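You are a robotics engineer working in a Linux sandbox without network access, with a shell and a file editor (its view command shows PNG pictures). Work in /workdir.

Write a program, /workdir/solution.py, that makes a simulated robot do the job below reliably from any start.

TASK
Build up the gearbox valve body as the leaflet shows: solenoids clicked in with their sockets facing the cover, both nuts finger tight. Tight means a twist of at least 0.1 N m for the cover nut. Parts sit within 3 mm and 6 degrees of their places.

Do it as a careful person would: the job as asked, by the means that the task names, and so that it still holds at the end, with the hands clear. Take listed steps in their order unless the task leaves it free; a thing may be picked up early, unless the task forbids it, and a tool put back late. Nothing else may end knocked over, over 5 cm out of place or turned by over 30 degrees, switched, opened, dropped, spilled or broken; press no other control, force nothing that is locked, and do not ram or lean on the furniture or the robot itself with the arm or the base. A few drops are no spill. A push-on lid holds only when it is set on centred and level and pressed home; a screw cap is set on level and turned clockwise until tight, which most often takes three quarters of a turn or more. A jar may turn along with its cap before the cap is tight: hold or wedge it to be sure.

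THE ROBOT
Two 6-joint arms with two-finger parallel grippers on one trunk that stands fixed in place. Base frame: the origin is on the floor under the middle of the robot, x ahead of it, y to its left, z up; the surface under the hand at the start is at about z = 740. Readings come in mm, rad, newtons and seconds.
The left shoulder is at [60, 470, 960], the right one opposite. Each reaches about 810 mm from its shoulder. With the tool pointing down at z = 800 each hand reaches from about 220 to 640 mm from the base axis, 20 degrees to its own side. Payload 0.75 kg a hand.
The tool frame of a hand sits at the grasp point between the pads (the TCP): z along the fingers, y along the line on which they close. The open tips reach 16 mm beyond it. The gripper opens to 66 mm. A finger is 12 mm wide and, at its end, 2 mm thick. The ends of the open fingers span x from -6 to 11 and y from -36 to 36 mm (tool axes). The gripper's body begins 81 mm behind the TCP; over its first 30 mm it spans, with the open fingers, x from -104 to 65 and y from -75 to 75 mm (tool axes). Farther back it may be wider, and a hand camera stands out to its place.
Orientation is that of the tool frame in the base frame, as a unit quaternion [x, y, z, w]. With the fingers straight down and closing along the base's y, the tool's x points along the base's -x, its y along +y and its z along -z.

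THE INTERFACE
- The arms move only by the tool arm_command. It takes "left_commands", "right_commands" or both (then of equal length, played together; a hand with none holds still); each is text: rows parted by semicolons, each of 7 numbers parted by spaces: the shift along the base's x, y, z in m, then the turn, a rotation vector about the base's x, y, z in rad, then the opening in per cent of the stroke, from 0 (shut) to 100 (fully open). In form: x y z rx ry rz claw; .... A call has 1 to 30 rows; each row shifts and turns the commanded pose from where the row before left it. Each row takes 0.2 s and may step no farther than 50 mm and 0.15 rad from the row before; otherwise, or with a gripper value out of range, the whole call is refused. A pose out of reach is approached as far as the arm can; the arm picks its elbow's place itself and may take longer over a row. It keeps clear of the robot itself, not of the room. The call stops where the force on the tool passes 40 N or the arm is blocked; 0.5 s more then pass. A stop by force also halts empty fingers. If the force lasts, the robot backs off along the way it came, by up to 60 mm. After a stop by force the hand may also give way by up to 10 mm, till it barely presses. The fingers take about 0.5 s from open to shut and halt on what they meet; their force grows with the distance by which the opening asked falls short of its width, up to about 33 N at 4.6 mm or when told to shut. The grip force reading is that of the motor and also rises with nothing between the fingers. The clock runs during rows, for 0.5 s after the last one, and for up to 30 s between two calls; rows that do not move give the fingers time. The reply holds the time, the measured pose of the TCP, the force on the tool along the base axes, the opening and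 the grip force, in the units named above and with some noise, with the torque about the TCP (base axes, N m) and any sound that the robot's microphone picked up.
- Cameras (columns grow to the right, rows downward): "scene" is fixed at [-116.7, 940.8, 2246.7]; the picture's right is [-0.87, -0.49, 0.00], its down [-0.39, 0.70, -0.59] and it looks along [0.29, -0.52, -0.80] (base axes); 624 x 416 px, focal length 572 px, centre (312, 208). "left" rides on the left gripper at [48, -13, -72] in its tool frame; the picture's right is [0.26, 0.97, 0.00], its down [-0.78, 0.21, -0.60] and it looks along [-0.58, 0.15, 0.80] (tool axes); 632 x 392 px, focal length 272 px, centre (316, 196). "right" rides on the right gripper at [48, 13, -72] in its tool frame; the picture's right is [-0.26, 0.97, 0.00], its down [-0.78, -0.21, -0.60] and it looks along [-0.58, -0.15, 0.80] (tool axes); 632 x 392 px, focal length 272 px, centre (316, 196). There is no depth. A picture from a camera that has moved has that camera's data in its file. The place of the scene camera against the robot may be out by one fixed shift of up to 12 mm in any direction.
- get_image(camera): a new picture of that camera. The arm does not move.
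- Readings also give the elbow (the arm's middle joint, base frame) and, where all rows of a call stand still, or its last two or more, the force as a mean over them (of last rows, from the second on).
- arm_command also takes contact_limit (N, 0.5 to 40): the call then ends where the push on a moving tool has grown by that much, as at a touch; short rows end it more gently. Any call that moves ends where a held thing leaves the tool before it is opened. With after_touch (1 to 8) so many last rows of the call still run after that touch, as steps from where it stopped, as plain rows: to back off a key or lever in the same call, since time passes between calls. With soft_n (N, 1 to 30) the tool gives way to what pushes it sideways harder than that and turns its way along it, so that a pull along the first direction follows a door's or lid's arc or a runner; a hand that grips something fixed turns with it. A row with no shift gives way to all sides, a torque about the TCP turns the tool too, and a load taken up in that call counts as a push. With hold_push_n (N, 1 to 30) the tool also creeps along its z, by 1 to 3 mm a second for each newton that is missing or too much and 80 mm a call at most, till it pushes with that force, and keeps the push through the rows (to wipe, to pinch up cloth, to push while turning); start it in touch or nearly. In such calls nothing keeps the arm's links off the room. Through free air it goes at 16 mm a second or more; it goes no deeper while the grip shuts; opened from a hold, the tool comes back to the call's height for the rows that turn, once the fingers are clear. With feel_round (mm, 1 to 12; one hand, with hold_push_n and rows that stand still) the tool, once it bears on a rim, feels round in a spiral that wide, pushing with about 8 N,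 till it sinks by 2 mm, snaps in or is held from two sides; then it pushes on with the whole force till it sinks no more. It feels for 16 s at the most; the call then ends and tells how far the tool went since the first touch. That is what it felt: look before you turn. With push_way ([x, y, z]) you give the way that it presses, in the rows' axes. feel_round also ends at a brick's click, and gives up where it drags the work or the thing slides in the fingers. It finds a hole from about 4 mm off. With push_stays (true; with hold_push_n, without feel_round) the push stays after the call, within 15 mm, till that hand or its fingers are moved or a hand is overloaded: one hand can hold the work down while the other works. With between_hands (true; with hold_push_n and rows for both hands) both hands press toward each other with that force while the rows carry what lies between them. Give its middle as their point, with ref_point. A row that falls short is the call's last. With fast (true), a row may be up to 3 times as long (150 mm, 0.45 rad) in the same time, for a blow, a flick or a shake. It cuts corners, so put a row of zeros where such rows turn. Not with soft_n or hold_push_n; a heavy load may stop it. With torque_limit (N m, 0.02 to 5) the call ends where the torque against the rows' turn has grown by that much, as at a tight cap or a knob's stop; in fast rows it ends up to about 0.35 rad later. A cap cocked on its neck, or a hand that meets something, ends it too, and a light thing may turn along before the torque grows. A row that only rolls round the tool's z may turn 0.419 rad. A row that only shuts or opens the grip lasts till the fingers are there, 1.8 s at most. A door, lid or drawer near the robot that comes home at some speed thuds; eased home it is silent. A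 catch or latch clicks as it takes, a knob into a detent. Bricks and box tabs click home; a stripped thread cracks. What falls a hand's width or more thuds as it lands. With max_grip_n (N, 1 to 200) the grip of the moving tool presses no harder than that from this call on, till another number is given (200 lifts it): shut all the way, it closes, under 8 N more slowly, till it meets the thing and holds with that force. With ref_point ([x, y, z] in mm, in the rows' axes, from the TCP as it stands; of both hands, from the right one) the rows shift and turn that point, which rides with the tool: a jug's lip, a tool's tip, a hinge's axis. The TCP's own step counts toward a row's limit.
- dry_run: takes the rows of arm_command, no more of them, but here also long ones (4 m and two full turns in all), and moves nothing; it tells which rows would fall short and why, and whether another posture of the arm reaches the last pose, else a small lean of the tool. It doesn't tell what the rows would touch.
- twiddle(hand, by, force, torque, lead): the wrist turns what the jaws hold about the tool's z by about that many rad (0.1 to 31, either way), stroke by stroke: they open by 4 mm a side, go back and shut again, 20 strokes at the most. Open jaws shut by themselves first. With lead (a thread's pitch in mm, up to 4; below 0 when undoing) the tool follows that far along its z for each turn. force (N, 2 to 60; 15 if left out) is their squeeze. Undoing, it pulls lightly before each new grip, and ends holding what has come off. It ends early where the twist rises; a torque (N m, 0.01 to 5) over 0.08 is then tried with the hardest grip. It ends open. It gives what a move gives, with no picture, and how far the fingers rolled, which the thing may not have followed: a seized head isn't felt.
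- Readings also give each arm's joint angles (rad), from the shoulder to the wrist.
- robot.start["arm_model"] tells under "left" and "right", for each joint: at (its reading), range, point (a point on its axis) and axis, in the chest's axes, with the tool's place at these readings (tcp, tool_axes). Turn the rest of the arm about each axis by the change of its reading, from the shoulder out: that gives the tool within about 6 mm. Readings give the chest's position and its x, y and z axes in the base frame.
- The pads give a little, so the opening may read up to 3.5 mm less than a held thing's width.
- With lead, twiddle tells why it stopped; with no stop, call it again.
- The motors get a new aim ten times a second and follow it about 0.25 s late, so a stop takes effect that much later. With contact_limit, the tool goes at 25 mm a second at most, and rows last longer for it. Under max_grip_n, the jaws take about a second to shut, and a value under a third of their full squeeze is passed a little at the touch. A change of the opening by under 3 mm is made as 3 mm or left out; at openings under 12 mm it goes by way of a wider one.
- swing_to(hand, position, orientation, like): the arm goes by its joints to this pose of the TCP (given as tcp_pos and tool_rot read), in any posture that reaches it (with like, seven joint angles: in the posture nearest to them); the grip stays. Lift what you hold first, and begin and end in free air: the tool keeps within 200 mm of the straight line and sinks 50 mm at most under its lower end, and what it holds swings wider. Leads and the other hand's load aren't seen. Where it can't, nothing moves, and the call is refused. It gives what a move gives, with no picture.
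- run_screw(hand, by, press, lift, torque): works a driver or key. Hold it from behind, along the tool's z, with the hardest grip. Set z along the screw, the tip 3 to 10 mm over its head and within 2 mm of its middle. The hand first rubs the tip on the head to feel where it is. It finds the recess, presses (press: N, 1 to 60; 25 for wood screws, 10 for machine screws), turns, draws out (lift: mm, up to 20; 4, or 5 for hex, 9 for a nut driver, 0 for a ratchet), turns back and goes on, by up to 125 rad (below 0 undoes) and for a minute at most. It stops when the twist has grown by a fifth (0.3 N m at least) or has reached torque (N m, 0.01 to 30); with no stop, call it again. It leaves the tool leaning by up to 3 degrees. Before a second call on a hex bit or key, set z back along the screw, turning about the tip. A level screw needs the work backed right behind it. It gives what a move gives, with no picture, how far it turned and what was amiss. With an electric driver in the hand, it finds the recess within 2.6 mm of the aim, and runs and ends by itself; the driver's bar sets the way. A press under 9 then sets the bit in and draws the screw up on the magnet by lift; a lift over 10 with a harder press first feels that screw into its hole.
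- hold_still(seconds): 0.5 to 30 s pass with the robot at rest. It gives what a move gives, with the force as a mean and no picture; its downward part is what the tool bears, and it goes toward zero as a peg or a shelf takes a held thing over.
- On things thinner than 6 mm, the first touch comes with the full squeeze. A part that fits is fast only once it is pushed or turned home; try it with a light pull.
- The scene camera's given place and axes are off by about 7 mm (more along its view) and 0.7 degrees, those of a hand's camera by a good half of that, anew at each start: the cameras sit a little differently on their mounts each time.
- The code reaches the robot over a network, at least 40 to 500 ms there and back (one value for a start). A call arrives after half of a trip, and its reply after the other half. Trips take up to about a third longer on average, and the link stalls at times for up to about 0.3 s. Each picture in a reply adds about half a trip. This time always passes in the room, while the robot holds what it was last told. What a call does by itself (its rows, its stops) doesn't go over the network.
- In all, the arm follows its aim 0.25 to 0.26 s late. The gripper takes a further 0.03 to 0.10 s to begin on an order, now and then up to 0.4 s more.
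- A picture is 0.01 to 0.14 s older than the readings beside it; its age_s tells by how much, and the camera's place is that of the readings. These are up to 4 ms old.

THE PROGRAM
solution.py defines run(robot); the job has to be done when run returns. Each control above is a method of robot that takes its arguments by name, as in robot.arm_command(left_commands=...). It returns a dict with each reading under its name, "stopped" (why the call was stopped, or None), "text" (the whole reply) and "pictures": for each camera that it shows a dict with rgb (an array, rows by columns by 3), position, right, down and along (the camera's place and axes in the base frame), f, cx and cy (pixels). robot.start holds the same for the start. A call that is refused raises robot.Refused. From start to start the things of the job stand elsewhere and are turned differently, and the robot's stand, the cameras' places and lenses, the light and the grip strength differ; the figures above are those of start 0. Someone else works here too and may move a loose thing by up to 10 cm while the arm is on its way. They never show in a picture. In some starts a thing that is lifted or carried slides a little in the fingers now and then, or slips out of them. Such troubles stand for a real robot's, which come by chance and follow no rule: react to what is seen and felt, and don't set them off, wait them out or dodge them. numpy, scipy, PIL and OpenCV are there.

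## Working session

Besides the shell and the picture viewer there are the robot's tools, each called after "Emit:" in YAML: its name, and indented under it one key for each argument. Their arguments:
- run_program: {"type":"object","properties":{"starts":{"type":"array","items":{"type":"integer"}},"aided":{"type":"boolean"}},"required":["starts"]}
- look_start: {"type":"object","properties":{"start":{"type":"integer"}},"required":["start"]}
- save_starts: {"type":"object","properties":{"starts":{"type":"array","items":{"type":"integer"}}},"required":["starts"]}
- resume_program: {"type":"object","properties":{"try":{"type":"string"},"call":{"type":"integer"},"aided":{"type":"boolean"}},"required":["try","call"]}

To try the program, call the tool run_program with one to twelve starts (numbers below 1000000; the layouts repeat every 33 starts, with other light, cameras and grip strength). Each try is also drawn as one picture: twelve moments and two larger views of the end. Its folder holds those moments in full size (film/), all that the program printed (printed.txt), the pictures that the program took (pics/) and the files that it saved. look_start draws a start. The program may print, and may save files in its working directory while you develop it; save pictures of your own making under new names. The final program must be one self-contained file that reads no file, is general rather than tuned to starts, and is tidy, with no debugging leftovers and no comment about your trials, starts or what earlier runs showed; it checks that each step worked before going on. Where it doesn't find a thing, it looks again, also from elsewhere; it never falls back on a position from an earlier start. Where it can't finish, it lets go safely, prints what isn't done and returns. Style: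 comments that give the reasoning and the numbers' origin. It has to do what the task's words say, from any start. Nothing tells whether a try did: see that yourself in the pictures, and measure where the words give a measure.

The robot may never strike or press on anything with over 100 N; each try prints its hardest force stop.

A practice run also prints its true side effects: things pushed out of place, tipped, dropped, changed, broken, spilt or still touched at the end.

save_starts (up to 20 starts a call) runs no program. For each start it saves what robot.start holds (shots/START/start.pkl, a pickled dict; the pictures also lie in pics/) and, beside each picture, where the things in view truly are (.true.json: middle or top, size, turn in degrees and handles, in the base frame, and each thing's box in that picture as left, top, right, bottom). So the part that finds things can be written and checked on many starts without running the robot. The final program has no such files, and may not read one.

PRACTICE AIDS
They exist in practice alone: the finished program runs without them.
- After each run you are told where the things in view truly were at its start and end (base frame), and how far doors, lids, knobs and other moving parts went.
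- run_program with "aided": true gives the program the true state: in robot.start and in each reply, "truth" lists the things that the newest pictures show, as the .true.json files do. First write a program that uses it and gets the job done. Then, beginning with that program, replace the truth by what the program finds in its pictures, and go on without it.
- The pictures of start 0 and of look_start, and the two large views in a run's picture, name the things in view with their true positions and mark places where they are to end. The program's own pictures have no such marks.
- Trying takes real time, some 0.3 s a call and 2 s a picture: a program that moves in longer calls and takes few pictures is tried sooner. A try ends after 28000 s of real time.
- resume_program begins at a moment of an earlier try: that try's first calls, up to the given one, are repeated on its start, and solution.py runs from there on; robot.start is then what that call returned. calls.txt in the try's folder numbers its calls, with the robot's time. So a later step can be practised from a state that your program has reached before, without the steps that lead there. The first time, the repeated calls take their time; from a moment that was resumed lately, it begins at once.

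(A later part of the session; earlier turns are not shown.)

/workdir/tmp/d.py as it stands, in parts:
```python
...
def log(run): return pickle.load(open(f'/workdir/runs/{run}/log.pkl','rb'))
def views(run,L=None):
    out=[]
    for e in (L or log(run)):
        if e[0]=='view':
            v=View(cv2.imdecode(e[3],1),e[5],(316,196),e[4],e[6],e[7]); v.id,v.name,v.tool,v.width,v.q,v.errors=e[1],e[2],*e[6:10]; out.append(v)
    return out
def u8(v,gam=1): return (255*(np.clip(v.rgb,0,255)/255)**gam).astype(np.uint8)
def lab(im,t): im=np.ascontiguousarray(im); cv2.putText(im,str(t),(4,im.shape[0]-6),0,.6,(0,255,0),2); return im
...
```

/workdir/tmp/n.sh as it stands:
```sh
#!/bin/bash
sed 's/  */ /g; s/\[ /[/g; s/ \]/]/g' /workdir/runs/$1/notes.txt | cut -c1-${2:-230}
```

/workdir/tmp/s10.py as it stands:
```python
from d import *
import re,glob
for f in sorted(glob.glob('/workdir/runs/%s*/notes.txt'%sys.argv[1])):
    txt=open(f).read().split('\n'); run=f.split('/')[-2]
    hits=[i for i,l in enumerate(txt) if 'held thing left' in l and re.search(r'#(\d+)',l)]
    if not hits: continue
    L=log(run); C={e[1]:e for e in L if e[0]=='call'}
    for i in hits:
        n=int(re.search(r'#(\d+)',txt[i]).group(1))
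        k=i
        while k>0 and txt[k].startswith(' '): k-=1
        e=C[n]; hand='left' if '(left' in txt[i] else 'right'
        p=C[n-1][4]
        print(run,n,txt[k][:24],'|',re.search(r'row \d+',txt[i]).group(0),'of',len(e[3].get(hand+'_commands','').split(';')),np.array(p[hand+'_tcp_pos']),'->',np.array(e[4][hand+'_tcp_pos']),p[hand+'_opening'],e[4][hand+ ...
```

```bash
cd /workdir; tmp/n.sh 031_start35 200 | grep -n -E "^(piston|ASTRAY|search|spring)|held|thud" | head -50; echo =====;  tmp/n.sh 031_start34 200 | grep -n -E "^(solenoid|ASTRAY|search|spring)|held|thud" | head -50
```

```text
2:search left [('cov', 'gre', 0, 1.7, True), ('sol', 'yel', 0, 1.41, True), ('sol', 'yel', 0, 1.34, True), ('sol', 'gre', 0, 1.32, True), ('sol', 'blu', 0, 1.3, True), ('sol', 'blu', 0, 0.99, True), ('s
4:search right [('nut', 'bra', 0, 1.7, True), ('nut', 'bra', 0, 1.68, True), ('pis', 'gre', 0, 1.46, True), ('spr', 'red', 0, 1.38, True), ('spr', 'whi', 0, 1.34, True), ('pis', 'gre', 0, 1.29, True), (
171: #268 t=442.8 arm_command stopped in row 4 (left hand): the held thing left the tool; the commanded pose is now the measured one ['stopped in row 4 (left hand): the held thing left the tool; the comma
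172:ASTRAY it slipped out of the fingers
184:ASTRAY it slipped out of the fingers
185: #282 t=465.7 swing_to stopped (left hand): the held thing left the tool; the commanded pose is now the measured one ['stopped (left hand): the held thing left the tool; the commanded pose is now the 
287:piston grey right stop [-165. -80.] [0. 0. 0. 0.] 5.78 30.0 60.0 call 400 
295:piston grey left [-34.2 75.1] [0. 0. 0. 0.] 1.78 -120.0 -45.0 call 418 
320:piston grey right stop [-165. -80.] [0. 0. 0. 0.] 5.78 15.0 60.0 call 457 
326:piston grey left [-34.2 35.1] [0. 0. 0. 0.] 1.78 -120.0 -45.0 call 473 
368:piston grey right [-34.2 -4.9] [0. 30. 0. 0.] 6.3 75.0 75.0 call 531 
391:spring red right stop [-165. -80.] [0. 0. 0. 0.] 4.0 45.0 60.0 call 566 
399:spring red left [-34.2 75.1] [0. 0. 0. 0.] 0.0 -120.0 -45.0 call 581 
416:spring white right stop [-165. -80.] [0. 0. 0. 0.] 4.0 30.0 60.0 call 604 
424:spring white left [-34.2 35.1] [0. 0. 0. 0.] 0.0 -120.0 -45.0 call 621 
439:spring purple left [-34.2 -4.9] [0. 30. 0. 0.] 3.46 -60.0 -90.0 call 645 
457:ASTRAY it is not to be seen in its place
462:search left [('spr', 'pur', 1, 0.33, 10, -104, -52, -126, False), ('spr', 'pur', 1, 0.32, 150, -73, -52, -82, False), ('spr', 'pur', 1, 0.27, -62, -109, -52, -143, False), ('spr', 'pur', 1, 0.23, 77, 
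463:search left [('spr', 'pur', 1, 0.33, 10, -104, -52, -126, False), ('spr', 'pur', 1, 0.32, 150, -73, -52, -82, False), ('spr', 'pur', 1, 0.32, 22, -18, -52, 27, False), ('spr', 'pur', 1, 0.27, -62, -10
464:search left [('spr', 'pur', 1, 0.33, 10, -104, -52, -126, False), ('spr', 'pur', 1, 0.32, 150, -73, -52, -82, False), ('spr', 'pur', 1, 0.32, 22, -18, -52, 27, False), ('spr', 'pur', 1, 0.29, 24, -198
465:search left [('spr', 'pur', 1, 0.33, 10, -104, -52, -126, False), ('spr', 'pur', 1, 0.32, 150, -73, -52, -82, False), ('spr', 'pur', 1, 0.32, 22, -18, -52, 27, False), ('spr', 'pur', 1, 0.29, 24, -198
466: #714 t=1235.7 arm_command None ['heard: thud']
467:search left [('spr', 'pur', 1, 0.33, 10, -104, -52, -126, False), ('spr', 'pur', 1, 0.32, 150, -73, -52, -82, False), ('spr', 'pur', 1, 0.32, 22, -18, -52, 27, False), ('spr', 'pur', 1, 0.31, -111, 21
468:search left [('spr', 'pur', 1, 1.14, -158, 199, -52, -99, True), ('spr', 'pur', 1, 0.33, 10, -104, -52, -126, False), ('spr', 'pur', 1, 0.32, 150, -73, -52, -82, False), ('spr', 'pur', 1, 0.32, 22, -1
469:spring purple left stop [-169.43 -7.68] [-40. 60. 40. 10.01 0. 1.] 3.13 0.0 0.0 call 733 turnover
475:search left [('spr', 'pur', 0, 0.9, -166, -2, -52, 0, True), ('spr', 'pur', 1, 0.87, -160, -2, -52, 2, False), ('spr', 'pur', 0, 0.8, -169, -3, -34, 0, False)] 0
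476:spring purple left [-34.2 -4.9] [0. 5. 0. 0.] 0.06 -60.0 -45.0 call 757 
553: #918 t=1659.5 arm_command stopped in row 18 (left hand): the held thing left the tool; the commanded pose is now the measured one ['stopped in row 18 (left hand): the held thing left the tool; the co
=====
2:search left [('cov', 'gre', 0, 1.43, True), ('sol', 'gre', 0, 1.34, True), ('sol', 'blu', 0, 1.25, True), ('sol', 'yel', 0, 1.16, True), ('sol', 'blu', 0, 0.87, True), ('sol', 'yel', 0, 0.85, True), (
4:search right [('nut', 'bra', 0, 1.81, True), ('nut', 'bra', 0, 1.74, True), ('pip', 'bra', 0, 1.27, True), ('spr', 'whi', 0, 1.27, True), ('pis', 'gre', 0, 1.2, True), ('pis', 'gre', 0, 1.05, True), (
5:solenoid orange left [49.9 -105.] [-15. 45. 0. 0.] 7.83 0.0 0.0 call 60 
25:solenoid blue left [49.9 -63.] [-10. 35. 0. 0.] 5.32 0.0 0.0 call 83 
47:solenoid green left [49.9 -21.] [-10. 25. 0. 0.] 2.76 0.0 0.0 call 112 
69:solenoid yellow left [49.9 21.] [-10. 20. 0. 0.] 2.29 0.0 0.0 call 138 
95:solenoid yellow left [49.9 63.] [-10. 15. 0. 0.] 2.6 0.0 0.0 call 167 
104: #178 t=307.5 arm_command stopped in row 7 (left hand): the held thing left the tool; the commanded pose is now the measured one ['stopped in row 7 (left hand): the held thing left the tool; the comma
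105:ASTRAY it slipped out of the fingers
110:search left [] 1
111:search left [] 1
112:search left [] 1
113:search left [] 1
114:search left [] 1
115:search left [('sol', 'yel', 0, 0.28, 77, 14, -22, 4, False), ('sol', 'yel', 0, 0.24, 68, 14, -22, 4, False), ('sol', 'yel', 0, 0.22, 7, 31, 0, -1, False)] 1
116:search left [('sol', 'yel', 0, 0.28, 77, 14, -22, 4, False), ('sol', 'yel', 0, 0.24, 68, 14, -22, 4, False), ('sol', 'yel', 0, 0.22, 7, 31, 0, -1, False)] 1
117:search left [('sol', 'yel', 0, 0.28, 77, 14, -22, 4, False), ('sol', 'yel', 0, 0.24, 68, 14, -22, 4, False), ('sol', 'yel', 0, 0.22, 7, 31, 0, -1, False)] 1
118:search left [('sol', 'yel', 0, 0.28, 77, 14, -22, 4, False), ('sol', 'yel', 0, 0.24, 68, 14, -22, 4, False), ('sol', 'yel', 0, 0.22, 7, 31, 0, -1, False)] 1
119:search right [('sol', 'yel', 0, 0.28, 77, 14, -22, 4, False), ('sol', 'yel', 0, 0.24, 68, 14, -22, 4, False), ('sol', 'yel', 0, 0.22, 7, 31, 0, -1, False)] 1
120:search right [('sol', 'yel', 0, 0.28, 77, 14, -22, 4, False), ('sol', 'yel', 0, 0.24, 68, 14, -22, 4, False), ('sol', 'yel', 0, 0.22, 7, 31, 0, -1, False)] 1
121:search right [('sol', 'yel', 0, 0.28, 77, 14, -22, 4, False), ('sol', 'yel', 0, 0.24, 68, 14, -22, 4, False), ('sol', 'yel', 0, 0.22, 7, 31, 0, -1, False)] 1
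122:search right [('sol', 'yel', 0, 0.28, 77, 14, -22, 4, False), ('sol', 'yel', 0, 0.24, 68, 14, -22, 4, False), ('sol', 'yel', 0, 0.22, 7, 31, 0, -1, False)] 1
123:search right [('sol', 'yel', 0, 0.28, 77, 14, -22, 4, False), ('sol', 'yel', 0, 0.24, 68, 14, -22, 4, False), ('sol', 'yel', 0, 0.22, 7, 31, 0, -1, False)] 1
124:search right [('sol', 'yel', 0, 0.28, 77, 14, -22, 4, False), ('sol', 'yel', 0, 0.24, 68, 14, -22, 4, False), ('sol', 'yel', 0, 0.22, 7, 31, 0, -1, False)] 1
125:search left [] 1
126:search left [] 1
127:search left [('sol', 'yel', 0, 0.25, 67, 14, -22, 4, False), ('sol', 'yel', 0, 0.24, 77, 14, -22, 3, False)] 1
128:search left [('sol', 'yel', 0, 0.25, 67, 14, -22, 4, False), ('sol', 'yel', 0, 0.24, 77, 14, -22, 3, False)] 1
129:search left [('sol', 'yel', 0, 0.25, 67, 14, -22, 4, False), ('sol', 'yel', 0, 0.24, 77, 14, -22, 3, False)] 1
130:search left [('sol', 'yel', 0, 0.4, 77, 14, -22, 3, False), ('sol', 'yel', 0, 0.25, 67, 14, -22, 4, False)] 1
131:search right [('sol', 'yel', 0, 0.4, 77, 14, -22, 3, False), ('sol', 'yel', 0, 0.25, 67, 14, -22, 4, False)] 1
132:search right [('sol', 'yel', 0, 0.4, 77, 14, -22, 3, False), ('sol', 'yel', 0, 0.25, 67, 14, -22, 4, False)] 1
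133:search right [('sol', 'yel', 0, 0.4, 77, 14, -22, 3, False), ('sol', 'yel', 0, 0.25, 67, 14, -22, 4, False)] 1
134:search right [('sol', 'yel', 0, 0.4, 77, 14, -22, 3, False), ('sol', 'yel', 0, 0.25, 67, 14, -22, 4, False)] 1
135:search right [('sol', 'yel', 0, 0.4, 77, 14, -22, 3, False), ('sol', 'yel', 0, 0.25, 67, 14, -22, 4, False)] 1
136:search right [('sol', 'yel', 0, 0.4, 77, 14, -22, 3, False), ('sol', 'yel', 0, 0.25, 67, 14, -22, 4, False)] 1
137:search left [] 1
138:search left [] 1
139:search left [('sol', 'yel', 0, 0.43, 67, 14, -22, 4, False), ('sol', 'yel', 0, 0.2, 77, 14, -22, 4, False)] 1
140:search left [('sol', 'yel', 0, 0.43, 67, 14, -22, 4, False), ('sol', 'yel', 0, 0.2, 77, 14, -22, 4, False)] 1
141:search left [('sol', 'yel', 0, 0.43, 67, 14, -22, 4, False), ('sol', 'yel', 0, 0.2, 77, 14, -22, 4, False)] 1
142:search left [('sol', 'yel', 0, 0.43, 67, 14, -22, 4, False), ('sol', 'yel', 0, 0.2, 77, 14, -22, 4, False)] 1
143:search right [('sol', 'yel', 0, 0.43, 67, 14, -22, 4, False), ('sol', 'yel', 0, 0.2, 77, 14, -22, 4, False)] 1
144:search right [('sol', 'yel', 0, 0.43, 67, 14, -22, 4, False), ('sol', 'yel', 0, 0.2, 77, 14, -22, 4, False)] 1
145:search right [('sol', 'yel', 0, 0.43, 67, 14, -22, 4, False), ('sol', 'yel', 0, 0.2, 77, 14, -22, 4, False)] 1
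146:search right [('sol', 'yel', 0, 0.43, 67, 14, -22, 4, False), ('sol', 'yel', 0, 0.2, 77, 14, -22, 4, False)] 1
147:search right [('sol', 'yel', 0, 0.43, 67, 14, -22, 4, False), ('sol', 'yel', 0, 0.2, 77, 14, -22, 4, False)] 1
148:search right [('sol', 'yel', 0, 0.43, 67, 14, -22, 4, False), ('sol', 'yel', 0, 0.2, 77, 14, -22, 4, False)] 1
149:search left [] 1
150:search left [] 1
```

```bash
cd /workdir; tmp/n.sh 031_start35 170 | sed -n '160,200p;280,461p' | grep -v -E "^ (body|slide|press|at|width)" | cut -c1-170; ls runs/031_start35 runs/031_start35/film
```

```text
 #257 t=422.0 arm_command None ['heard: snap']
solenoid blue left [49.9 105.] [-10. 15. 0. 0.] 2.1 0.0 0.0 call 260 
 pick 262 67 0.67 0.67 [-1.07 0.02 1.23 -0.02 0.1 -1.41]
 pick 262 68 0.68 0.65 [-1.08 0.02 1.25 -0.02 0.1 -1.39]
 pick 262 66 0.66 0.59 [-1.09 0.19 1.22 -0.03 0.1 -1.]
 #268 t=442.8 arm_command stopped in row 4 (left hand): the held thing left the tool; the commanded pose is now the measured one ['stopped in row 4 (left hand): the held 
ASTRAY it slipped out of the fingers
 misfit 271 18 0.17 [0.05 0.05 0.07] [0.53 -0.71 14.1 0.11 1.75 1.76] 3.88
 misfit 273 75 0.78 [0.75 0.78 0.52] [-0.88 -0.43 0.97 -0.44 1.71 2.43] 0.49
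solenoid blue left [49.9 105.] [10. 0. 0. 0.] 2.63 0.0 0.0 call 273 
 pick 275 58 0.65 0.65 [0.77 -0.71 0.62 -0.01 0.01 -0.61]
 pick 275 60 0.67 0.64 [0.77 -0.69 0.61 -0.02 0.02 -0.5]
 pick 275 57 0.64 0.57 [0.78 -0.68 0.6 -0.02 0.02 -0.5]
ASTRAY it slipped out of the fingers
 #282 t=465.7 swing_to stopped (left hand): the held thing left the tool; the commanded pose is now the measured one ['stopped (left hand): the held thing left the tool; 
 misfit 284 15 0.22 [0.05 0.08 0.09] [-9.79 0.36 19.64 1.26 1.36 -11.59] 1.08
 misfit 287 65 0.75 [0.66 0.64 0.75] [0.05 0.5 0.65 -0.61 -0.41 -2.76] 0.68
solenoid blue left [49.9 105.] [-10. 5. 0. 0.] 2.85 0.0 0.0 call 287 
 pick 289 58 0.68 0.68 [0.07 1. -0.76 -0.02 0.09 -0.25]
 pick 289 59 0.69 0.66 [0.06 1.01 -0.76 -0.02 0.08 -0.23]
 pick 289 59 0.69 0.62 [0.06 0.97 -0.74 -0.04 0.09 -0.34]
 hold 299 87 0.7 [0.45 -0.08 1.37 0.1 1.17 -0.03] 84 0.67 [0.41 -0.07 1.46 0.06 1.86 -0.03]
 down [0.63 -0.14 0.79 -0.04 0.03 0.08] [2.6 1.6 9.2]
 misfit 400 43 0.93 [0.93] [0.88 -0.02 1.13 -0.1 0.13 -0.02] 1.0
piston grey right stop [-165. -80.] [0. 0. 0. 0.] 5.78 30.0 60.0 call 400 
 pick 402 85 0.93 0.93 [-1.48 -0.96 0.75 -0.01 0.01 -0.04]
 hold 414 83 0.89 [-1.16 -0.01 0.07 -0. 0.18 0.05] 83 0.89 [-1.24 -0.02 0.17 0. 0.27 0.27]
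 set down [-1.02 -0.03 0.56 -0.08 0.12 -0.11]
piston grey left [-34.2 75.1] [0. 0. 0. 0.] 1.78 -120.0 -45.0 call 418 
 pick 421 82 0.9 0.9 [0.07 1.75 0.48 0. 0.03 -0.05]
 hold 428 81 0.85 [-0.17 0.06 0.73 0.01 0.03 0.04] 82 0.89 [0.38 -0.12 -0.25 0.01 2.67 -0.35]
 over 0 [-0.36 0.34 0.58 0.1 0.19 -0.01] 513.73
 inside [0.14 0.22 -5.02 -0.02 -0.13 -0.11] [1.1 0.2 5.4]
 hold 431 68 0.72 [0.07 -0.02 0.05 0.03 0.03 0.03] 74 0.79 [0.51 -0.11 -0.83 -0. 1.97 -0.03]
 foot [0.13 0.25 -5.07] -5.02
 down [0.38 0.26 0.8 0.12 -0.02 -0.13] [-3. 2.4 5.8]
 misfit 440 64 0.93 [0.93] [0.11 0.13 4.83 0.05 0.17 -0.07] 0.55
 tamp 4.83 25 0.0 0.0
 misfit 457 67 1.0 [1.] [-0.16 0.57 0.12 0. 0.03 -0.01] 0.6
piston grey right stop [-165. -80.] [0. 0. 0. 0.] 5.78 15.0 60.0 call 457 
 pick 460 79 0.87 0.87 [-1.13 -0.74 0.78 -0.01 0.02 0.11]
 hold 469 80 0.87 [-0.29 -0.01 0.05 0.01 -0.08 -0.04] 79 0.86 [-0.31 -0.01 0.09 0.01 -0.15 -0.15]
 set down [-0.64 -1.04 0.52 -0.29 0.09 0.39]
piston grey left [-34.2 35.1] [0. 0. 0. 0.] 1.78 -120.0 -45.0 call 473 
 pick 476 84 0.9 0.9 [0.36 0.33 0.29 0.01 0.02 -0.01]
 hold 484 72 0.78 [-0.87 -0.12 -0.03 0.06 1.33 -0.02] 74 0.81 [-1.58 0.04 1.07 0.02 -0.09 0.12]
 over 0 [-0.3 -0.17 0.73 -0.02 -0.07 -0.09] 534.41
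 inside [0.88 -0.64 -0.35 -0.44 -0.51 0.03] [-3.1 2.9 14.1]
 hold 489 65 0.72 [-0.02 0.06 0.06 0. -0.59 -0.02] 66 0.75 [0.04 0.06 0.1 0.04 -1.3 -0.1]
 foot [1.35 -1.01 -0.47] -0.35
 hold 491 61 0.66 [0.44 -0.05 -0.37 0.05 0.46 -0.03] 64 0.7 [0.64 -0.06 -0.86 0.02 1.15 0.08]
 over 0 [0.39 -0.41 1.34 -0.11 -0.01 -0.19] 535.24
 inside [-0.64 1.03 -1.35 -0.15 -0.12 0.18] [-3.8 2.7 11.4]
 hold 498 62 0.67 [0.2 -0.09 -0.31 0.06 0.57 -0.04] 70 0.8 [-0.29 0.05 0.39 0.04 -1.6 -0.08]
 foot [0.12 0.28 -1.73] -1.35
 hold 500 73 0.83 [-0.01 -0.02 0.06 0.05 -0.06 0.04] 73 0.83 [-0.02 -0.01 0.08 0.05 -0.1 0.17]
 over 1.2 [-0.43 0.13 0.59 0.08 0.01 0.08] 540.44
 inside [-0.71 -0.29 -1.81 -0.25 -0.22 -0.02] [-2.8 2.4 9.4]
 hold 504 51 0.57 [0.3 0.09 -0.17 -0.02 -0.98 -0.02] 63 0.72 [0.18 0.18 0.38 0.01 -4.35 0.1]
 foot [1. 0.05 -2.74] -2.4
 hold 506 58 0.67 [-0.09 0.03 0.1 0. -0.3 0.01] 63 0.72 [0.2 -0.08 -0.5 0.02 1.44 0.05]
 over 1.2 [0.16 -0.96 0.66 -0.26 -0.15 0.02] 556.51
 inside [0.79 0.99 -5.51 -0.2 -0.3 -0.08] [2.3 -1.2 3.2]
 hold 512 66 0.76 [0.06 -0.01 -0.05 0.03 0.14 0.03] 66 0.76 [0.07 -0.01 -0.08 0.02 0.25 0.08]
 foot [-0.35 0.78 -5.49] -5.51
 down [0.67 0.43 2.34 -0. -0.22 0.36] [-9. 8.8 4.8]
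 misfit 520 61 0.88 [0.88] [0.17 0.39 5.93 -0.22 -0.01 -0.36] 0.54
 tamp 5.93 25 0.0 0.0
 misfit 531 66 0.99 [0.99] [-0.1 0.66 0.01 -0.01 -0.07 -0.04] 0.59
piston grey right [-34.2 -4.9] [0. 30. 0. 0.] 6.3 75.0 75.0 call 531 
 pick 534 94 0.91 0.91 [-1.03 -1.36 -0.65 0.07 0.04 0.49]
 hold 540 91 0.91 [-0.13 -0.05 0.23 -0. -0.07 0.1] 91 0.91 [-0.15 -0.05 0.28 0.01 -0.1 0.17]
 over 0 [0.02 0.57 2.42 0.37 0.06 0.03] 579.32
 inside [0.1 -0.16 -4.59 0.03 -0.07 0.07] [0.1 -1.4 4.]
 hold 546 66 0.66 [0.11 0.04 -0.2 -0.02 0. 0.17] 72 0.71 [0.28 0.07 -0.47 -0. 0.21 0.29]
 foot [-0.53 -0.33 -9.66] -9.79
 down [-0.52 -0.44 0.66 0.21 0.01 -0.05] [3. 3.3 5.7]
 misfit 553 68 0.93 [0.93] [-0.37 -0.39 4.21 0.42 0.05 -0.37] 0.35
 tamp 4.21 25 3.08 30.0
 misfit 566 66 0.96 [0.96] [-0.62 -0.25 -0.4 0.18 0.07 -0.04] 0.41
spring red right stop [-165. -80.] [0. 0. 0. 0.] 4.0 45.0 60.0 call 566 
 pick 568 42 0.79 0.79 [-1.94 -1.94 -0.14 0.01 0.01 0.1]
 hold 576 51 0.78 [-0.22 -0.14 -0.05 -0.04 0.11 -0.01] 47 0.72 [-0.44 -0.12 0.36 -0.03 0.28 0.03]
 set down [-0.49 0.44 -0.81 0.16 -0.02 -0.07]
spring red left [-34.2 75.1] [0. 0. 0. 0.] 0.0 -120.0 -45.0 call 581 
 pick 584 54 0.83 0.83 [0.62 0.88 -0.13 0.05 0. 0.22]
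 hold 591 41 0.64 [0.6 0. 0.43 0.02 0.43 0.] 47 0.73 [-0.13 0.13 2.05 0.03 1. -0.01]
 over 0 [0.72 0.19 1.12 -0.02 -0.06 0.14] 514.55
 inside [-0. 1.94 -8.26 -0.06 -0.17 0.16] [0.5 -0.4 1.4]
 hold 596 33 0.52 [-0.12 0.03 0.03 0.01 -0.17 0.02] 41 0.64 [-0.35 0.1 0.42 -0.02 -1.53 0.13]
 foot [1.03 1.12 -8.67] -8.26
 down [0.31 0.54 3.33 -0.19 -0.17 0.24] [-4.6 3.9 7.3]
 misfit 604 39 0.76 [0.76] [0.35 -0.04 -0.67 0.18 0.48 -0.35] 1.0
spring white right stop [-165. -80.] [0. 0. 0. 0.] 4.0 30.0 60.0 call 604 
 pick 607 43 0.81 0.81 [-2.11 -1.8 -0.09 0.01 0.02 0.12]
 hold 617 48 0.75 [0.13 -0.22 0.13 -0.01 0.03 0.08] 49 0.77 [0.05 -0.24 0.23 -0.02 0.12 0.31]
 set down [0.46 -0.66 -0.32 -0.06 0. -0.]
spring white left [-34.2 35.1] [0. 0. 0. 0.] 0.0 -120.0 -45.0 call 621 
 pick 624 56 0.86 0.86 [0.73 0.14 0.23 0.06 0.05 0.11]
 hold 634 36 0.56 [0.3 0.07 0.38 0.02 -0.47 -0.02] 43 0.67 [-1.27 0.26 2.91 -0.01 1.03 -0.08]
 over 0 [-0.51 0.26 -0.13 0.01 -0.05 0.12] 544.05
 inside [-1.32 -0.62 -8.42 0.02 -0.05 -0.12] [0.9 -0.6 1.4]
 hold 639 37 0.57 [-0.14 0.04 -0.06 0.01 0.43 -0.06] 40 0.62 [-0.31 0.14 1.2 -0.01 0.67 0.04]
 foot [-1.33 -0.51 -8.37] -8.42
 down [-1.17 -0.38 2.2 -0.1 -0.19 -0.16] [0.3 -0.4 4.1]
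 misfit 645 42 0.82 [0.82] [-0.79 -1.27 -0.03 0.05 0.24 0.22] 0.95
spring purple left [-34.2 -4.9] [0. 30. 0. 0.] 3.46 -60.0 -90.0 call 645 
 pick 647 47 0.82 0.82 [-1.47 -1.46 -1.38 0.02 0.01 0.3]
 hold 657 52 0.71 [-0.55 -0.05 0.33 0.05 -0.21 -0.4] 58 0.78 [-1.46 0.28 2.33 0.04 1.22 -1.24]
 over 0 [-0.6 0.39 -0.03 0.15 -0.03 -0.14] 495.48
 inside [-0.38 0.72 -8.14 0.23 -0.35 -0.38] [0.9 -0.1 0.4]
 hold 662 46 0.65 [-0.05 0.17 0.18 -0.03 0.1 0.2] 49 0.67 [-0.35 0.22 1.38 0.02 3.18 -0.57]
 foot [0.07 0.79 -8.27] -8.14
 down [0.94 -0.29 2.24 0.01 -0.33 0.02] [0.1 -0.8 4.1]
 misfit 669 9 0.19 [0.08] [-0.25 0.32 -10.87 -0.1 -0.05 0.01] 0.72
ASTRAY it is not to be seen in its place
 misfit 671 32 0.42 [0.14 0.14 0.42] [-4.69 -3.92 35.75 -0.22 3.24 -6.29] 0.71
 misfit 673 27 0.35 [0.12 0.13 0.35] [-3.56 -5.98 33.4 -3.59 0.76 5.29] 0.8
runs/031_start35:
calls.txt
film
film.png
log.pkl
notes.txt
pics
printed.txt
solution.py

runs/031_start35/film:
00_0s.png
01_62s.png
02_117s.png
03_186s.png
04_290s.png
05_448s.png
06_622s.png
07_832s.png
08_1028s.png
09_1277s.png
10_1571s.png
11_1910s.png
```

View /workdir/runs/031_start35/film.png

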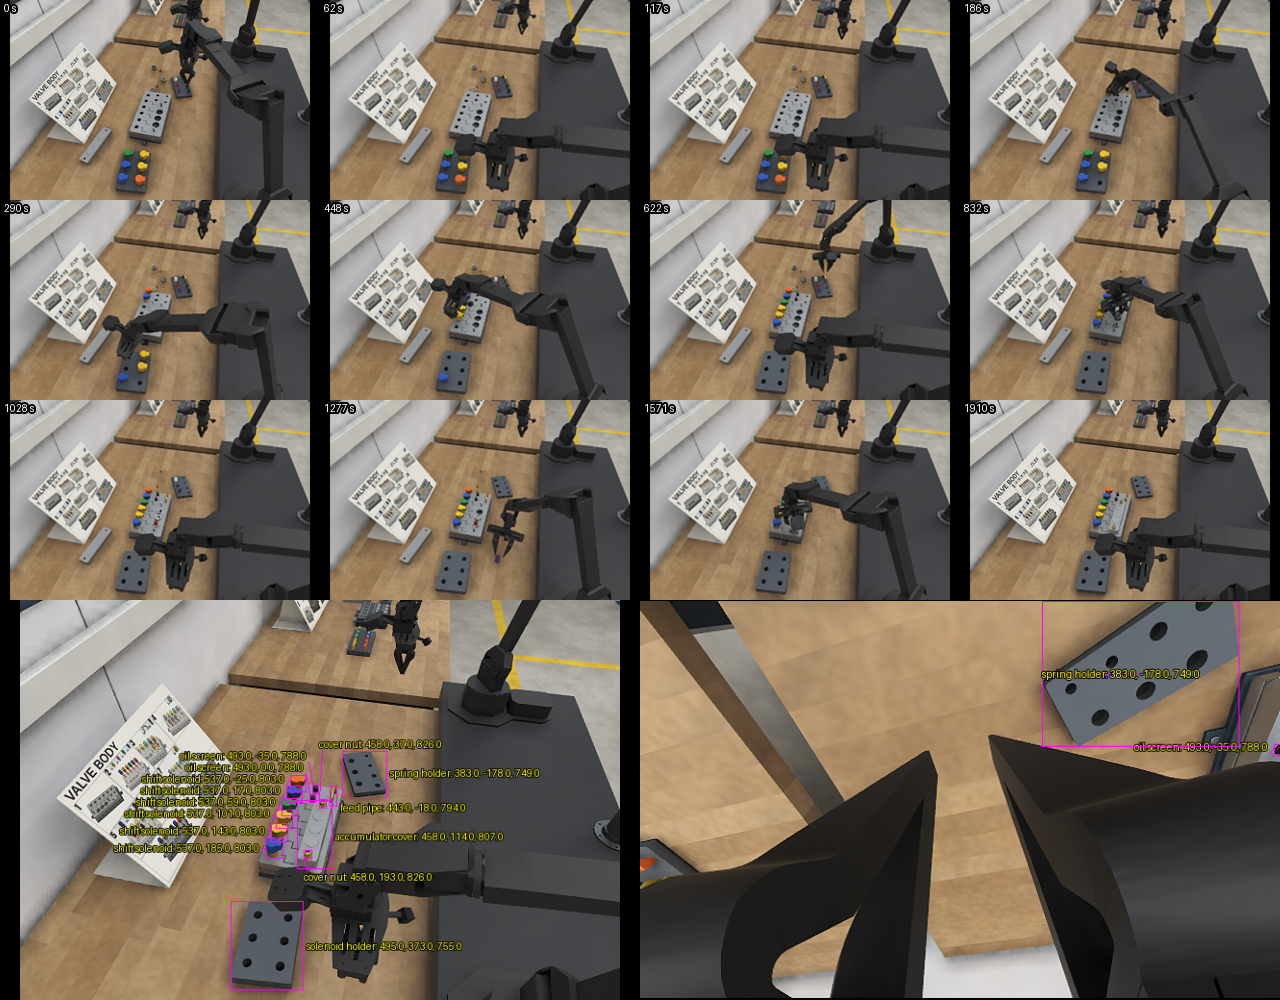

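```bash
cd /workdir/tmp; cat > k7.py <<'E'
from d import *
L=log('031_start35')
V=[v for v in views('',L) if v.id in (657,662,669,671)]
cv2.imwrite('o.png',np.vstack([np.hstack([lab(u8(v),v.id) for v in V[i:i+2]]) for i in (0,2)])[...,::-1])
C={e[1]:e for e in L if e[0]=='call'}
for n in range(659,671):
    r=C[n][4]
    if 'left_opening' in r: print(n,C[n][2],r['left_tcp_pos'],r['left_opening'],r['left_wrist_force'],r['left_gripper_force'],[l for l in r['text'].split('\n') if 'heard' in l])
E
OMP_NUM_THREADS=1 python3 k7.py
```

```text
659 arm_command [455.5, 77.9, 836.2] 16.3 [-4.3, 3.9, 1.8] 23.6 []
660 arm_command [455.4, 77.2, 837.3] 16.3 [-4.5, 3.3, 0.7] 22.8 []
661 arm_command [455.6, 77.6, 825.2] 16.3 [0.9, -0.1, 0.4] 22.5 []
663 arm_command [456.6, 76.8, 816.7] 16.3 [0.2, 0.2, 3.8] 22.8 []
664 arm_command [456.7, 76.7, 816.2] 16.3 [0.1, -0.8, 4.1] 24.0 []
665 arm_command [456.3, 76.5, 815.1] 16.3 [3.6, -3.1, 4.9] 23.3 []
666 arm_command [456.3, 76.5, 815.0] 16.3 [1.8, -2.2, 1.0] 22.9 []
667 arm_command [456.5, 76.5, 815.1] 17.0 [0.9, -0.4, 1.1] 0.0 []
668 arm_command [456.0, 78.4, 848.4] 17.2 [0.2, -0.6, -3.4] 0.1 []
670 arm_command [455.4, 80.2, 867.6] 42.3 [-3.9, 3.3, 0.7] 0.0 []
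```

View /workdir/tmp/o.png

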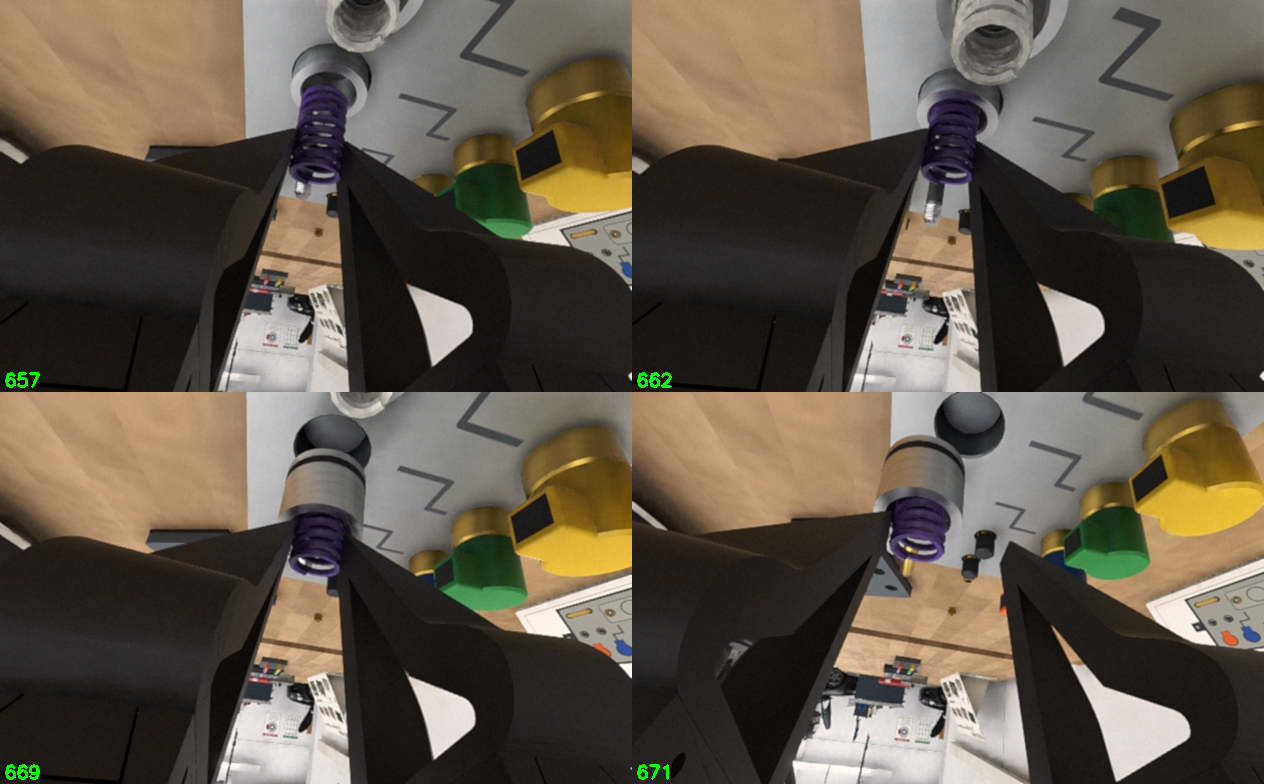

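```bash
cd /workdir; tmp/n.sh 031_start36 200 | grep -B22 -A22 "ASTRAY" | cut -c1-170; echo =======; tmp/n.sh 031_start40 200 | grep -B12 -A12 "ASTRAY" | cut -c1-200
```

```text
 pull [0.17 -0.01 5.8] -2.62 [4. -4.2 -19.6] [-0.26, -0.25, -0.02] 12.4
 open [-3.08 2.73 -5.19] 2.62 [-4.8 5.2 0.3] [-0.09, -0.07, 0.02] 28.1
 shut [0.63 1.03 -0.78] 2.62 [2. -2. 3.6] [0.05, 0.13, 0.0] 12.2
 open [0.08 1.78 0.05] 2.62 [-1.9 1.3 1.4] [0.04, 0.1, 0.02] 28.1
 shut [0.18 1.69 -0.64] 2.62 [5.7 -5.9 -0.3] [-0.11, 0.04, 0.01] 12.1
 open [-0.94 -0.48 1.72] 2.62 [0.3 -0.3 1.6] [0.03, 0.13, -0.02] 28.1
 shut [0.73 0.3 0.15] 2.62 [-2.2 0.7 1.5] [-0.03, 0.0, -0.01] 12.2
 open [-0.64 1.18 -2.18] 2.62 [2.1 -1.7 1.4] [0.04, 0.06, 0.0] 28.1
 shut [0.73 -0.43 -0.99] 2.62 [-3.3 3.3 0.2] [0.06, 0.1, 0.04] 12.0
 open [1.86 -0.27 0.11] 2.62 [1.2 -0.8 2.1] [0.15, 0.05, -0.08] 28.1
 shut [2.02 -2.98 7.62] 2.62 [7. -6.4 -0.2] [0.04, 0.08, -0.02] 12.0
 #818 t=1252.1 arm_command stopped in row 21 (left hand): the held thing left the tool; the commanded pose is now the measured one ['stopped in row 21 (left hand): the he
 open [5.23 -3.71 17.51] 2.62 [0.4 -0.4 0.9] [0.09, 0.05, 0.01] 28.1
 shut [1.38 -1.07 1.6] 2.61 [9.3 -9.1 -0.3] [0.04, 0.0, 0.01] 12.1
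 open [-0.3 -0.81 0.95] 2.62 [1.1 -1. 2.1] [0.05, 0.11, 0.03] 28.1
 shut [1.13 -0.54 0.75] 2.62 [-1.9 2.1 0.4] [-0.03, 0.04, 0.05] 12.0
 open [0.21 -2.39 1.63] 2.62 [0.2 -1.5 2.3] [0.07, 0.03, 0.02] 28.1
 shut [0.96 -0.13 1.79] 2.62 [-1.8 2.1 0.2] [0.17, -0.09, -0.02] 12.0
 #851 t=1301.1 arm_command stopped in row 6 (left hand): the torque grew by the amount asked; the commanded pose is now the measured one ['stopped in row 6 (left hand): t
 tight? 1.79 [0.14, 0.08, 0.27] 12.4 12.0
 body 34 0.23 [-1.89 -0.57 -0.08 0.28 -0.02 -0.97]
 misfit 856 15 0.3 [0.22] [-0.01 -0.18 1.1 -0.13 0.05 2.44] 1.66
ASTRAY it has not come down tight
 body 151 0.98 [0.31 -2.15 0.23 0.11 -0.04 -0.4]
 misfit 859 50 0.98 [0.98 0.98 0.98] [-0.49 -1.38 1.74 -0.24 0.05 5.27] 1.07
nut brass left [-34.2 -42.9] [0. 0. 0. 0.] 1.53 -120.0 -45.0 call 859 resume 
 open [-1.23 -0.39 -2.28] 2.62 [0.8 -0.7 1.8] [0.08, 0.02, 0.0] 28.4
 shut [0.77 0.15 1.07] 2.62 [3.9 -4.2 -0.5] [0.11, 0.04, 0.01] 13.6
 #870 t=1323.4 arm_command stopped in row 7 (left hand): the torque grew by the amount asked; the commanded pose is now the measured one ['stopped in row 7 (left hand): t
 tight? 1.67 [0.14, 0.09, 0.28] 13.2 13.6
 body 148 0.98 [-0.57 -3.93 -0.39 0.08 -0.03 -0.58]
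 misfit 875 29 0.57 [0.57] [-0.26 -0.5 0.76 0. 0.2 5.3] 1.53
cpu 63.13
=======
 press 5.6 [-0.25 -0.79 0.78 -0.25 -0.35 -0.16] [2.4 -2.3 10.8] 26.5
 press 11.2 [-0.57 -0.58 0.61 -0.13 -0.26 -0.14] [-3. 2.4 13.] 26.5
 press 16.8 [-0.78 -0.37 0.04 -0.18 -0.12 0.32] [0.8 -0.1 17.5] 26.5
 press 22.4 [-0.78 -0.48 -0.16 -0.16 -0.12 0.21] [3.9 -3.6 19.9] 26.5
 #296 t=413.1 arm_command None ['heard: snap']
 press 28.0 [-1.23 -0.38 -1.01 -0.02 0.11 0.23] [6. -5.8 22.4] 26.5
solenoid blue left [49.9 105.] [-10. 15. 0. 0.] 3.35 0.0 0.0 call 299 
 pick 301 73 0.74 0.74 [-3.57 2.35 0.63 0.06 0.12 0.64]
 at [-0.07 -0.3 0.14 -0.02 0.03 -0.25]
 width 26.5 [0.54 -0.2 0.22 -0.07 -0.08 -0.14]
 slide 0.0 12.0 0.0 [-1.2 0.57 9.54] [0.7 -1.4 -5.9]
 #309 t=430.6 arm_command stopped in row 4 (left hand): the held thing left the tool; the commanded pose is now the measured one ['stopped in row 4 (left hand): the held thing left the tool; the comma
ASTRAY it slipped out of the fingers
 body 29 1.0 [-0.29 -0.33 -0.08 -0.06 -0.02 0.08]
 misfit 312 15 0.15 [0.06 0.06 0.05] [0.13 0.28 9.7 -0.74 -0.23 2.42] 1.08
 body 11 0.55 [0.01 0.26 -0.22 -0.03 0.02 0.02]
 misfit 314 82 0.83 [0.83 0.81 0.51] [-0.06 0.24 1.1 0.74 0.95 0.79] 0.48
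solenoid blue left [49.9 105.] [-20. 20. 0. 0.] 5.08 0.0 0.0 call 314 
 pick 316 82 0.8 0.8 [0.14 0.17 -1.04 0.02 0.08 -0.39]
 at [0.29 -0.76 -0.44 -0.07 -0.15 -0.09]
 width 26.5 [-0.13 0.15 -1.29 0.02 0.1 0.09]
 slide 0.0 12.0 0.0 [0.17 1. 9.22] [0.8 -1.1 -4.9]
 slide 9.22 21.22 0.0 [-1.19 1.6 17.46] [0.1 -0.1 -5.5]
 slide 17.46 26.01 0.0 [-0.94 1.55 23.34] [-0.7 -0.2 -5.2]
 slide 23.34 26.01 0.0 [-1.25 1.66 23.46] [-0.8 -0.4 -4.5]
--
 shut [0.14 0.33 -0.17] 2.62 [0.1 -1.1 1.5] [0.12, 0.05, 0.02] 12.2
 open [0.23 -0.08 0.85] 2.62 [1.5 -1.1 1.9] [0.02, 0.14, 0.03] 28.1
 shut [0.33 0.12 0.55] 2.61 [-1.7 1. 3.5] [0.09, -0.03, -0.02] 12.0
 open [-0.78 -0.18 0.14] 2.62 [-0.1 -0.5 0.3] [0.08, 0.07, 0.0] 28.1
 shut [0.31 0.41 -0.29] 2.61 [-0.9 1. 0.6] [0.11, -0.11, 0.0] 12.2
 #784 t=1116.0 arm_command stopped in row 24 (left hand): the torque grew by the amount asked; the commanded pose is now the measured one ['stopped in row 24 (left hand): the torque grew by the amount
 tight? -1.34 [-0.05, -0.04, 0.24] 12.5 12.2
 body 91 0.95 [-0.02 0.35 -0.01 -0.02 0.02 -0.09]
 misfit 789 48 0.96 [0.96] [0.04 0.36 -0.06 0.01 0.01 4.86] 1.16
nut brass right stop [-165. 0.] [0. 50. 0. 0.] 23.4 -15.0 90.0 call 789 
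 pick 794 42 1.0 1.0 [0.41 0.66 -1.11 -0.01 0.02 14.37]
 #797 t=1139.5 arm_command None ['right hand out of reach, approached as far as the arm can: row 2 (row 2: joint 2 at its end (1 is at the shoulder); short by 6.0 mm and 0.0 rad)']
ASTRAY the hand was stopped on its way
search right [('nut', 'bra', 0, 1.79, 272, -276, -52, 48, True), ('nut', 'bra', 1, 0.79, 271, -276, -52, 0, False), ('nut', 'bra', 2, 0.49, 268, -275, -52, -91, False), ('nut', 'bra', 2, 0.26, 268, -2
nut brass right stop [-165. -80.] [0. 55. 0. 0.] 33.25 -45.0 -60.0 call 807 
 pick 809 52 1.0 1.0 [0.54 -1. 0.2 -0.01 0.01 -2.02]
 pick 809 45 0.54 0.46 [1.19 -1.01 -0.06 0.01 0.02 15.93]
 at [-0.82 0.42 -0.42 -0.09 0.2 0.04]
 width 12.2 [-0.71 0.41 0.33 0.01 0.18 0.09]
 hold 817 20 0.74 [-0.04 0.11 0.25 0. -0.11 -0.03] 21 0.75 [-0.55 -0.01 0.86 0. -2.23 -0.07]
 set down [-0.39 1.83 0.02 0.14 0.3 0.43]
nut brass right [-34.2 -42.9] [0. 0. 0. 0.] 1.43 120.0 45.0 call 821 
 pick 824 48 0.94 0.94 [-0.05 0.35 0.86 -0.01 -0.01 0.5]
 pick 824 26 0.53 0.45 [0.25 0.71 -0.04 -0. 0. 0.61]
 at [0.77 -0.17 -0.38 -0.04 -0.07 -0.02]
```

```bash
cd /workdir/tmp; sed -i "s/re.search(r'row \\\\d+',txt\[i\]).group(0)/re.search(r'row \\\\d+|stopped',txt[i][30:]).group(0)/" s10.py; OMP_NUM_THREADS=1 python3 s10.py 031; OMP_NUM_THREADS=1 python3 s10.py 030;  for r in 28 38 39; do ./n.sh 031_start$r 200 | grep -A8 "ASTRAY it slipped" | cut -c1-170; echo; done
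```

```text
031_start34 178 solenoid yellow left  [4 | row 7 of 22 [388.7 333.8 848.8] -> [398.5 322.2 920.7] 26.5 0.0 False
031_start35 268 solenoid blue left  [ 49 | row 4 of 4 [522.  425.4 823.5] -> [522.8 425.9 836.1] 26.7 0.0 False
031_start35 282 ASTRAY it slipped out of | stopped of 1 [526.2 425.9 835.8] -> [526.  425.8 835.8] 13.1 0.0 False
031_start35 918 nut brass left  [-34.2 1 | row 18 of 25 [459.7 196.5 840. ] -> [461.5 202.9 842.4] 13.3 0.0 False
031_start36 818 nut brass left  [-34.2 - | row 21 of 30 [455.4  27.  856.6] -> [455.3  26.5 857.8] 12.0 0.0 False
031_start37 94 solenoid orange left  [  | row 1 of 3 [543.5 145.1 855.2] -> [543.8 144.9 855.9] 27.6 0.0 False
031_start38 798 nut brass left  [-34.2 - | row 5 of 5 [458.   35.9 844.5] -> [457.4  37.  860.8] 12.5 0.0 False
031_start38 860 nut brass left  [-34.2 - | row 6 of 8 [459.1  38.5 836.9] -> [467.6  43.1 841.2] 13.3 0.0 False
031_start39 818 nut brass left  [-34.2 - | row 5 of 5 [457.5  33.5 850. ] -> [454.6  34.3 864.4] 12.0 0.0 False
031_start40 309 solenoid blue left  [ 49 | row 4 of 4 [448.5 252.  828.5] -> [450.2 251.8 840.4] 26.5 0.0 False
030_start10 724 cover grey left  [-34.2  | row 12 of 30 [593.8 397.8 769.8] -> [593.4 395.6 854.9] 43.6 0.0 False
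030_start21 469 piston grey right stop [ | row 30 of 30 [618.1 -82.8 767.8] -> [317.2 117.3 781.9] 28.3 0.0 False
030_start21 602 spring red right stop [- | row 25 of 26 [ 466.2 -215.1  802.4] -> [332.9   3.8 797. ] 16.6 0.0 False
030_start26 414 piston grey left  [-34.2 | row 6 of 20 [333.8   5.  772.3] -> [331.6   5.4 865.4] 28.2 0.0 False
030_start28 809 nut brass left  [-34.2 - | row 1 of 1 [454.2  36.6 850.6] -> [454.   33.9 851.3] 12.0 0.0 False
030_start29 839 nut brass left  [-34.2 - | row 5 of 5 [454.6  44.2 854.5] -> [450.9  60.3 861.8] 12.4 0.0 False
030_start3 100 solenoid blue left  [ 49 | row 3 of 3 [528.9 409.7 841.6] -> [528.8 409.3 849.4] 26.4 0.0 False
030_start3 499 piston grey right stop [ | row 8 of 30 [639.4 -98.7 774.4] -> [638.5 -98.4 879.9] 28.8 0.0 False
030_start4 267 solenoid blue left  [ 49 | row 4 of 21 [479.1 424.1 846.2] -> [479.5 424.8 896.6] 26.5 0.0 False
ASTRAY it slipped out of the fingers
 body 138 0.97 [0.37 -0.01 -0.13 0.03 -0.06 0.01]
 misfit 767 51 0.98 [0.98 0.98 0.98] [0.08 0.18 7.61 -0.23 0.15 8.94] 1.35
nut brass left [-34.2 -42.9] [0. 0. 0. 0.] 1.46 -120.0 -60.0 call 767 resume 
 open [-1.06 1.45 -6.88] 2.61 [-5.2 5.2 0.1] [-0.08, -0.04, 0.02] 28.3
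 shut [0.53 2.55 -0.33] 2.62 [6.6 -5.6 -0.6] [-0.14, 0.09, -0.01] 13.4
 open [-0.9 0.41 1.09] 2.62 [1.4 -0.2 1.7] [0.12, 0.08, -0.01] 28.3
 shut [0.71 -0.79 1.15] 2.62 [-4.2 3.7 0.1] [-0.13, 0.02, 0.03] 12.0
 open [-0.74 0.36 -2.44] 2.62 [-3.6 4.8 0.4] [-0.08, -0.02, -0.04] 28.0

ASTRAY it slipped out of the fingers
 body 146 0.98 [0.23 0.05 -0.17 -0.04 0. -0.11]
 misfit 802 51 1.0 [1. 1. 1.] [0.47 -0.16 5.51 -0.63 -0.35 -17.09] 0.96
nut brass left [-34.2 -42.9] [0. 0. 0. 0.] 1.72 180.0 -45.0 call 802 resume 
 open [-0.98 0.31 -0.29] 2.62 [1.6 -1.1 0.8] [0.09, 0.09, 0.02] 28.1
 shut [1.23 -1.96 0.63] 2.62 [-0.3 -0.4 5.7] [0.03, 0.15, 0.02] 12.5
 open [-0.12 -0.53 -0.55] 2.62 [0.5 -0.4 1.4] [0.12, 0.05, 0.04] 28.1
 shut [0.77 0.16 -1.14] 2.61 [-4.2 5.5 2.1] [-0.1, -0.16, 0.02] 14.8
 open [0.45 -1.78 -1.79] 2.62 [0.5 -0.8 2.] [0.11, 0.04, 0.01] 27.7

ASTRAY it slipped out of the fingers
 body 141 0.98 [-0.23 -0.13 -0.25 0.05 -0.01 -0.]
 misfit 822 50 0.98 [0.98 0.96 0.96] [0.2 -0.31 5.94 -0.13 -0.65 -20.62] 1.03
nut brass left [-34.2 -42.9] [0. 0. 0. 0.] 1.39 -120.0 -45.0 call 822 resume 
 open [0.86 0.9 -0.51] 2.61 [1.1 -1.3 2.] [0.06, 0.03, 0.02] 28.0
 shut [0.67 0.12 0.19] 2.62 [-0.4 0.2 1.9] [0.01, -0.01, 0.0] 12.3
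 open [-0.79 -0.92 1.05] 2.61 [-0.8 -0.1 1.6] [0.04, 0.14, 0.0] 28.0
 shut [0.51 0.26 -1.17] 2.62 [1.3 -1.8 4.1] [0.09, -0.01, -0.02] 14.8
 open [-0.72 1.2 0.88] 2.62 [-0.4 0.4 1.6] [0.05, 0.08, 0.0] 28.0
```

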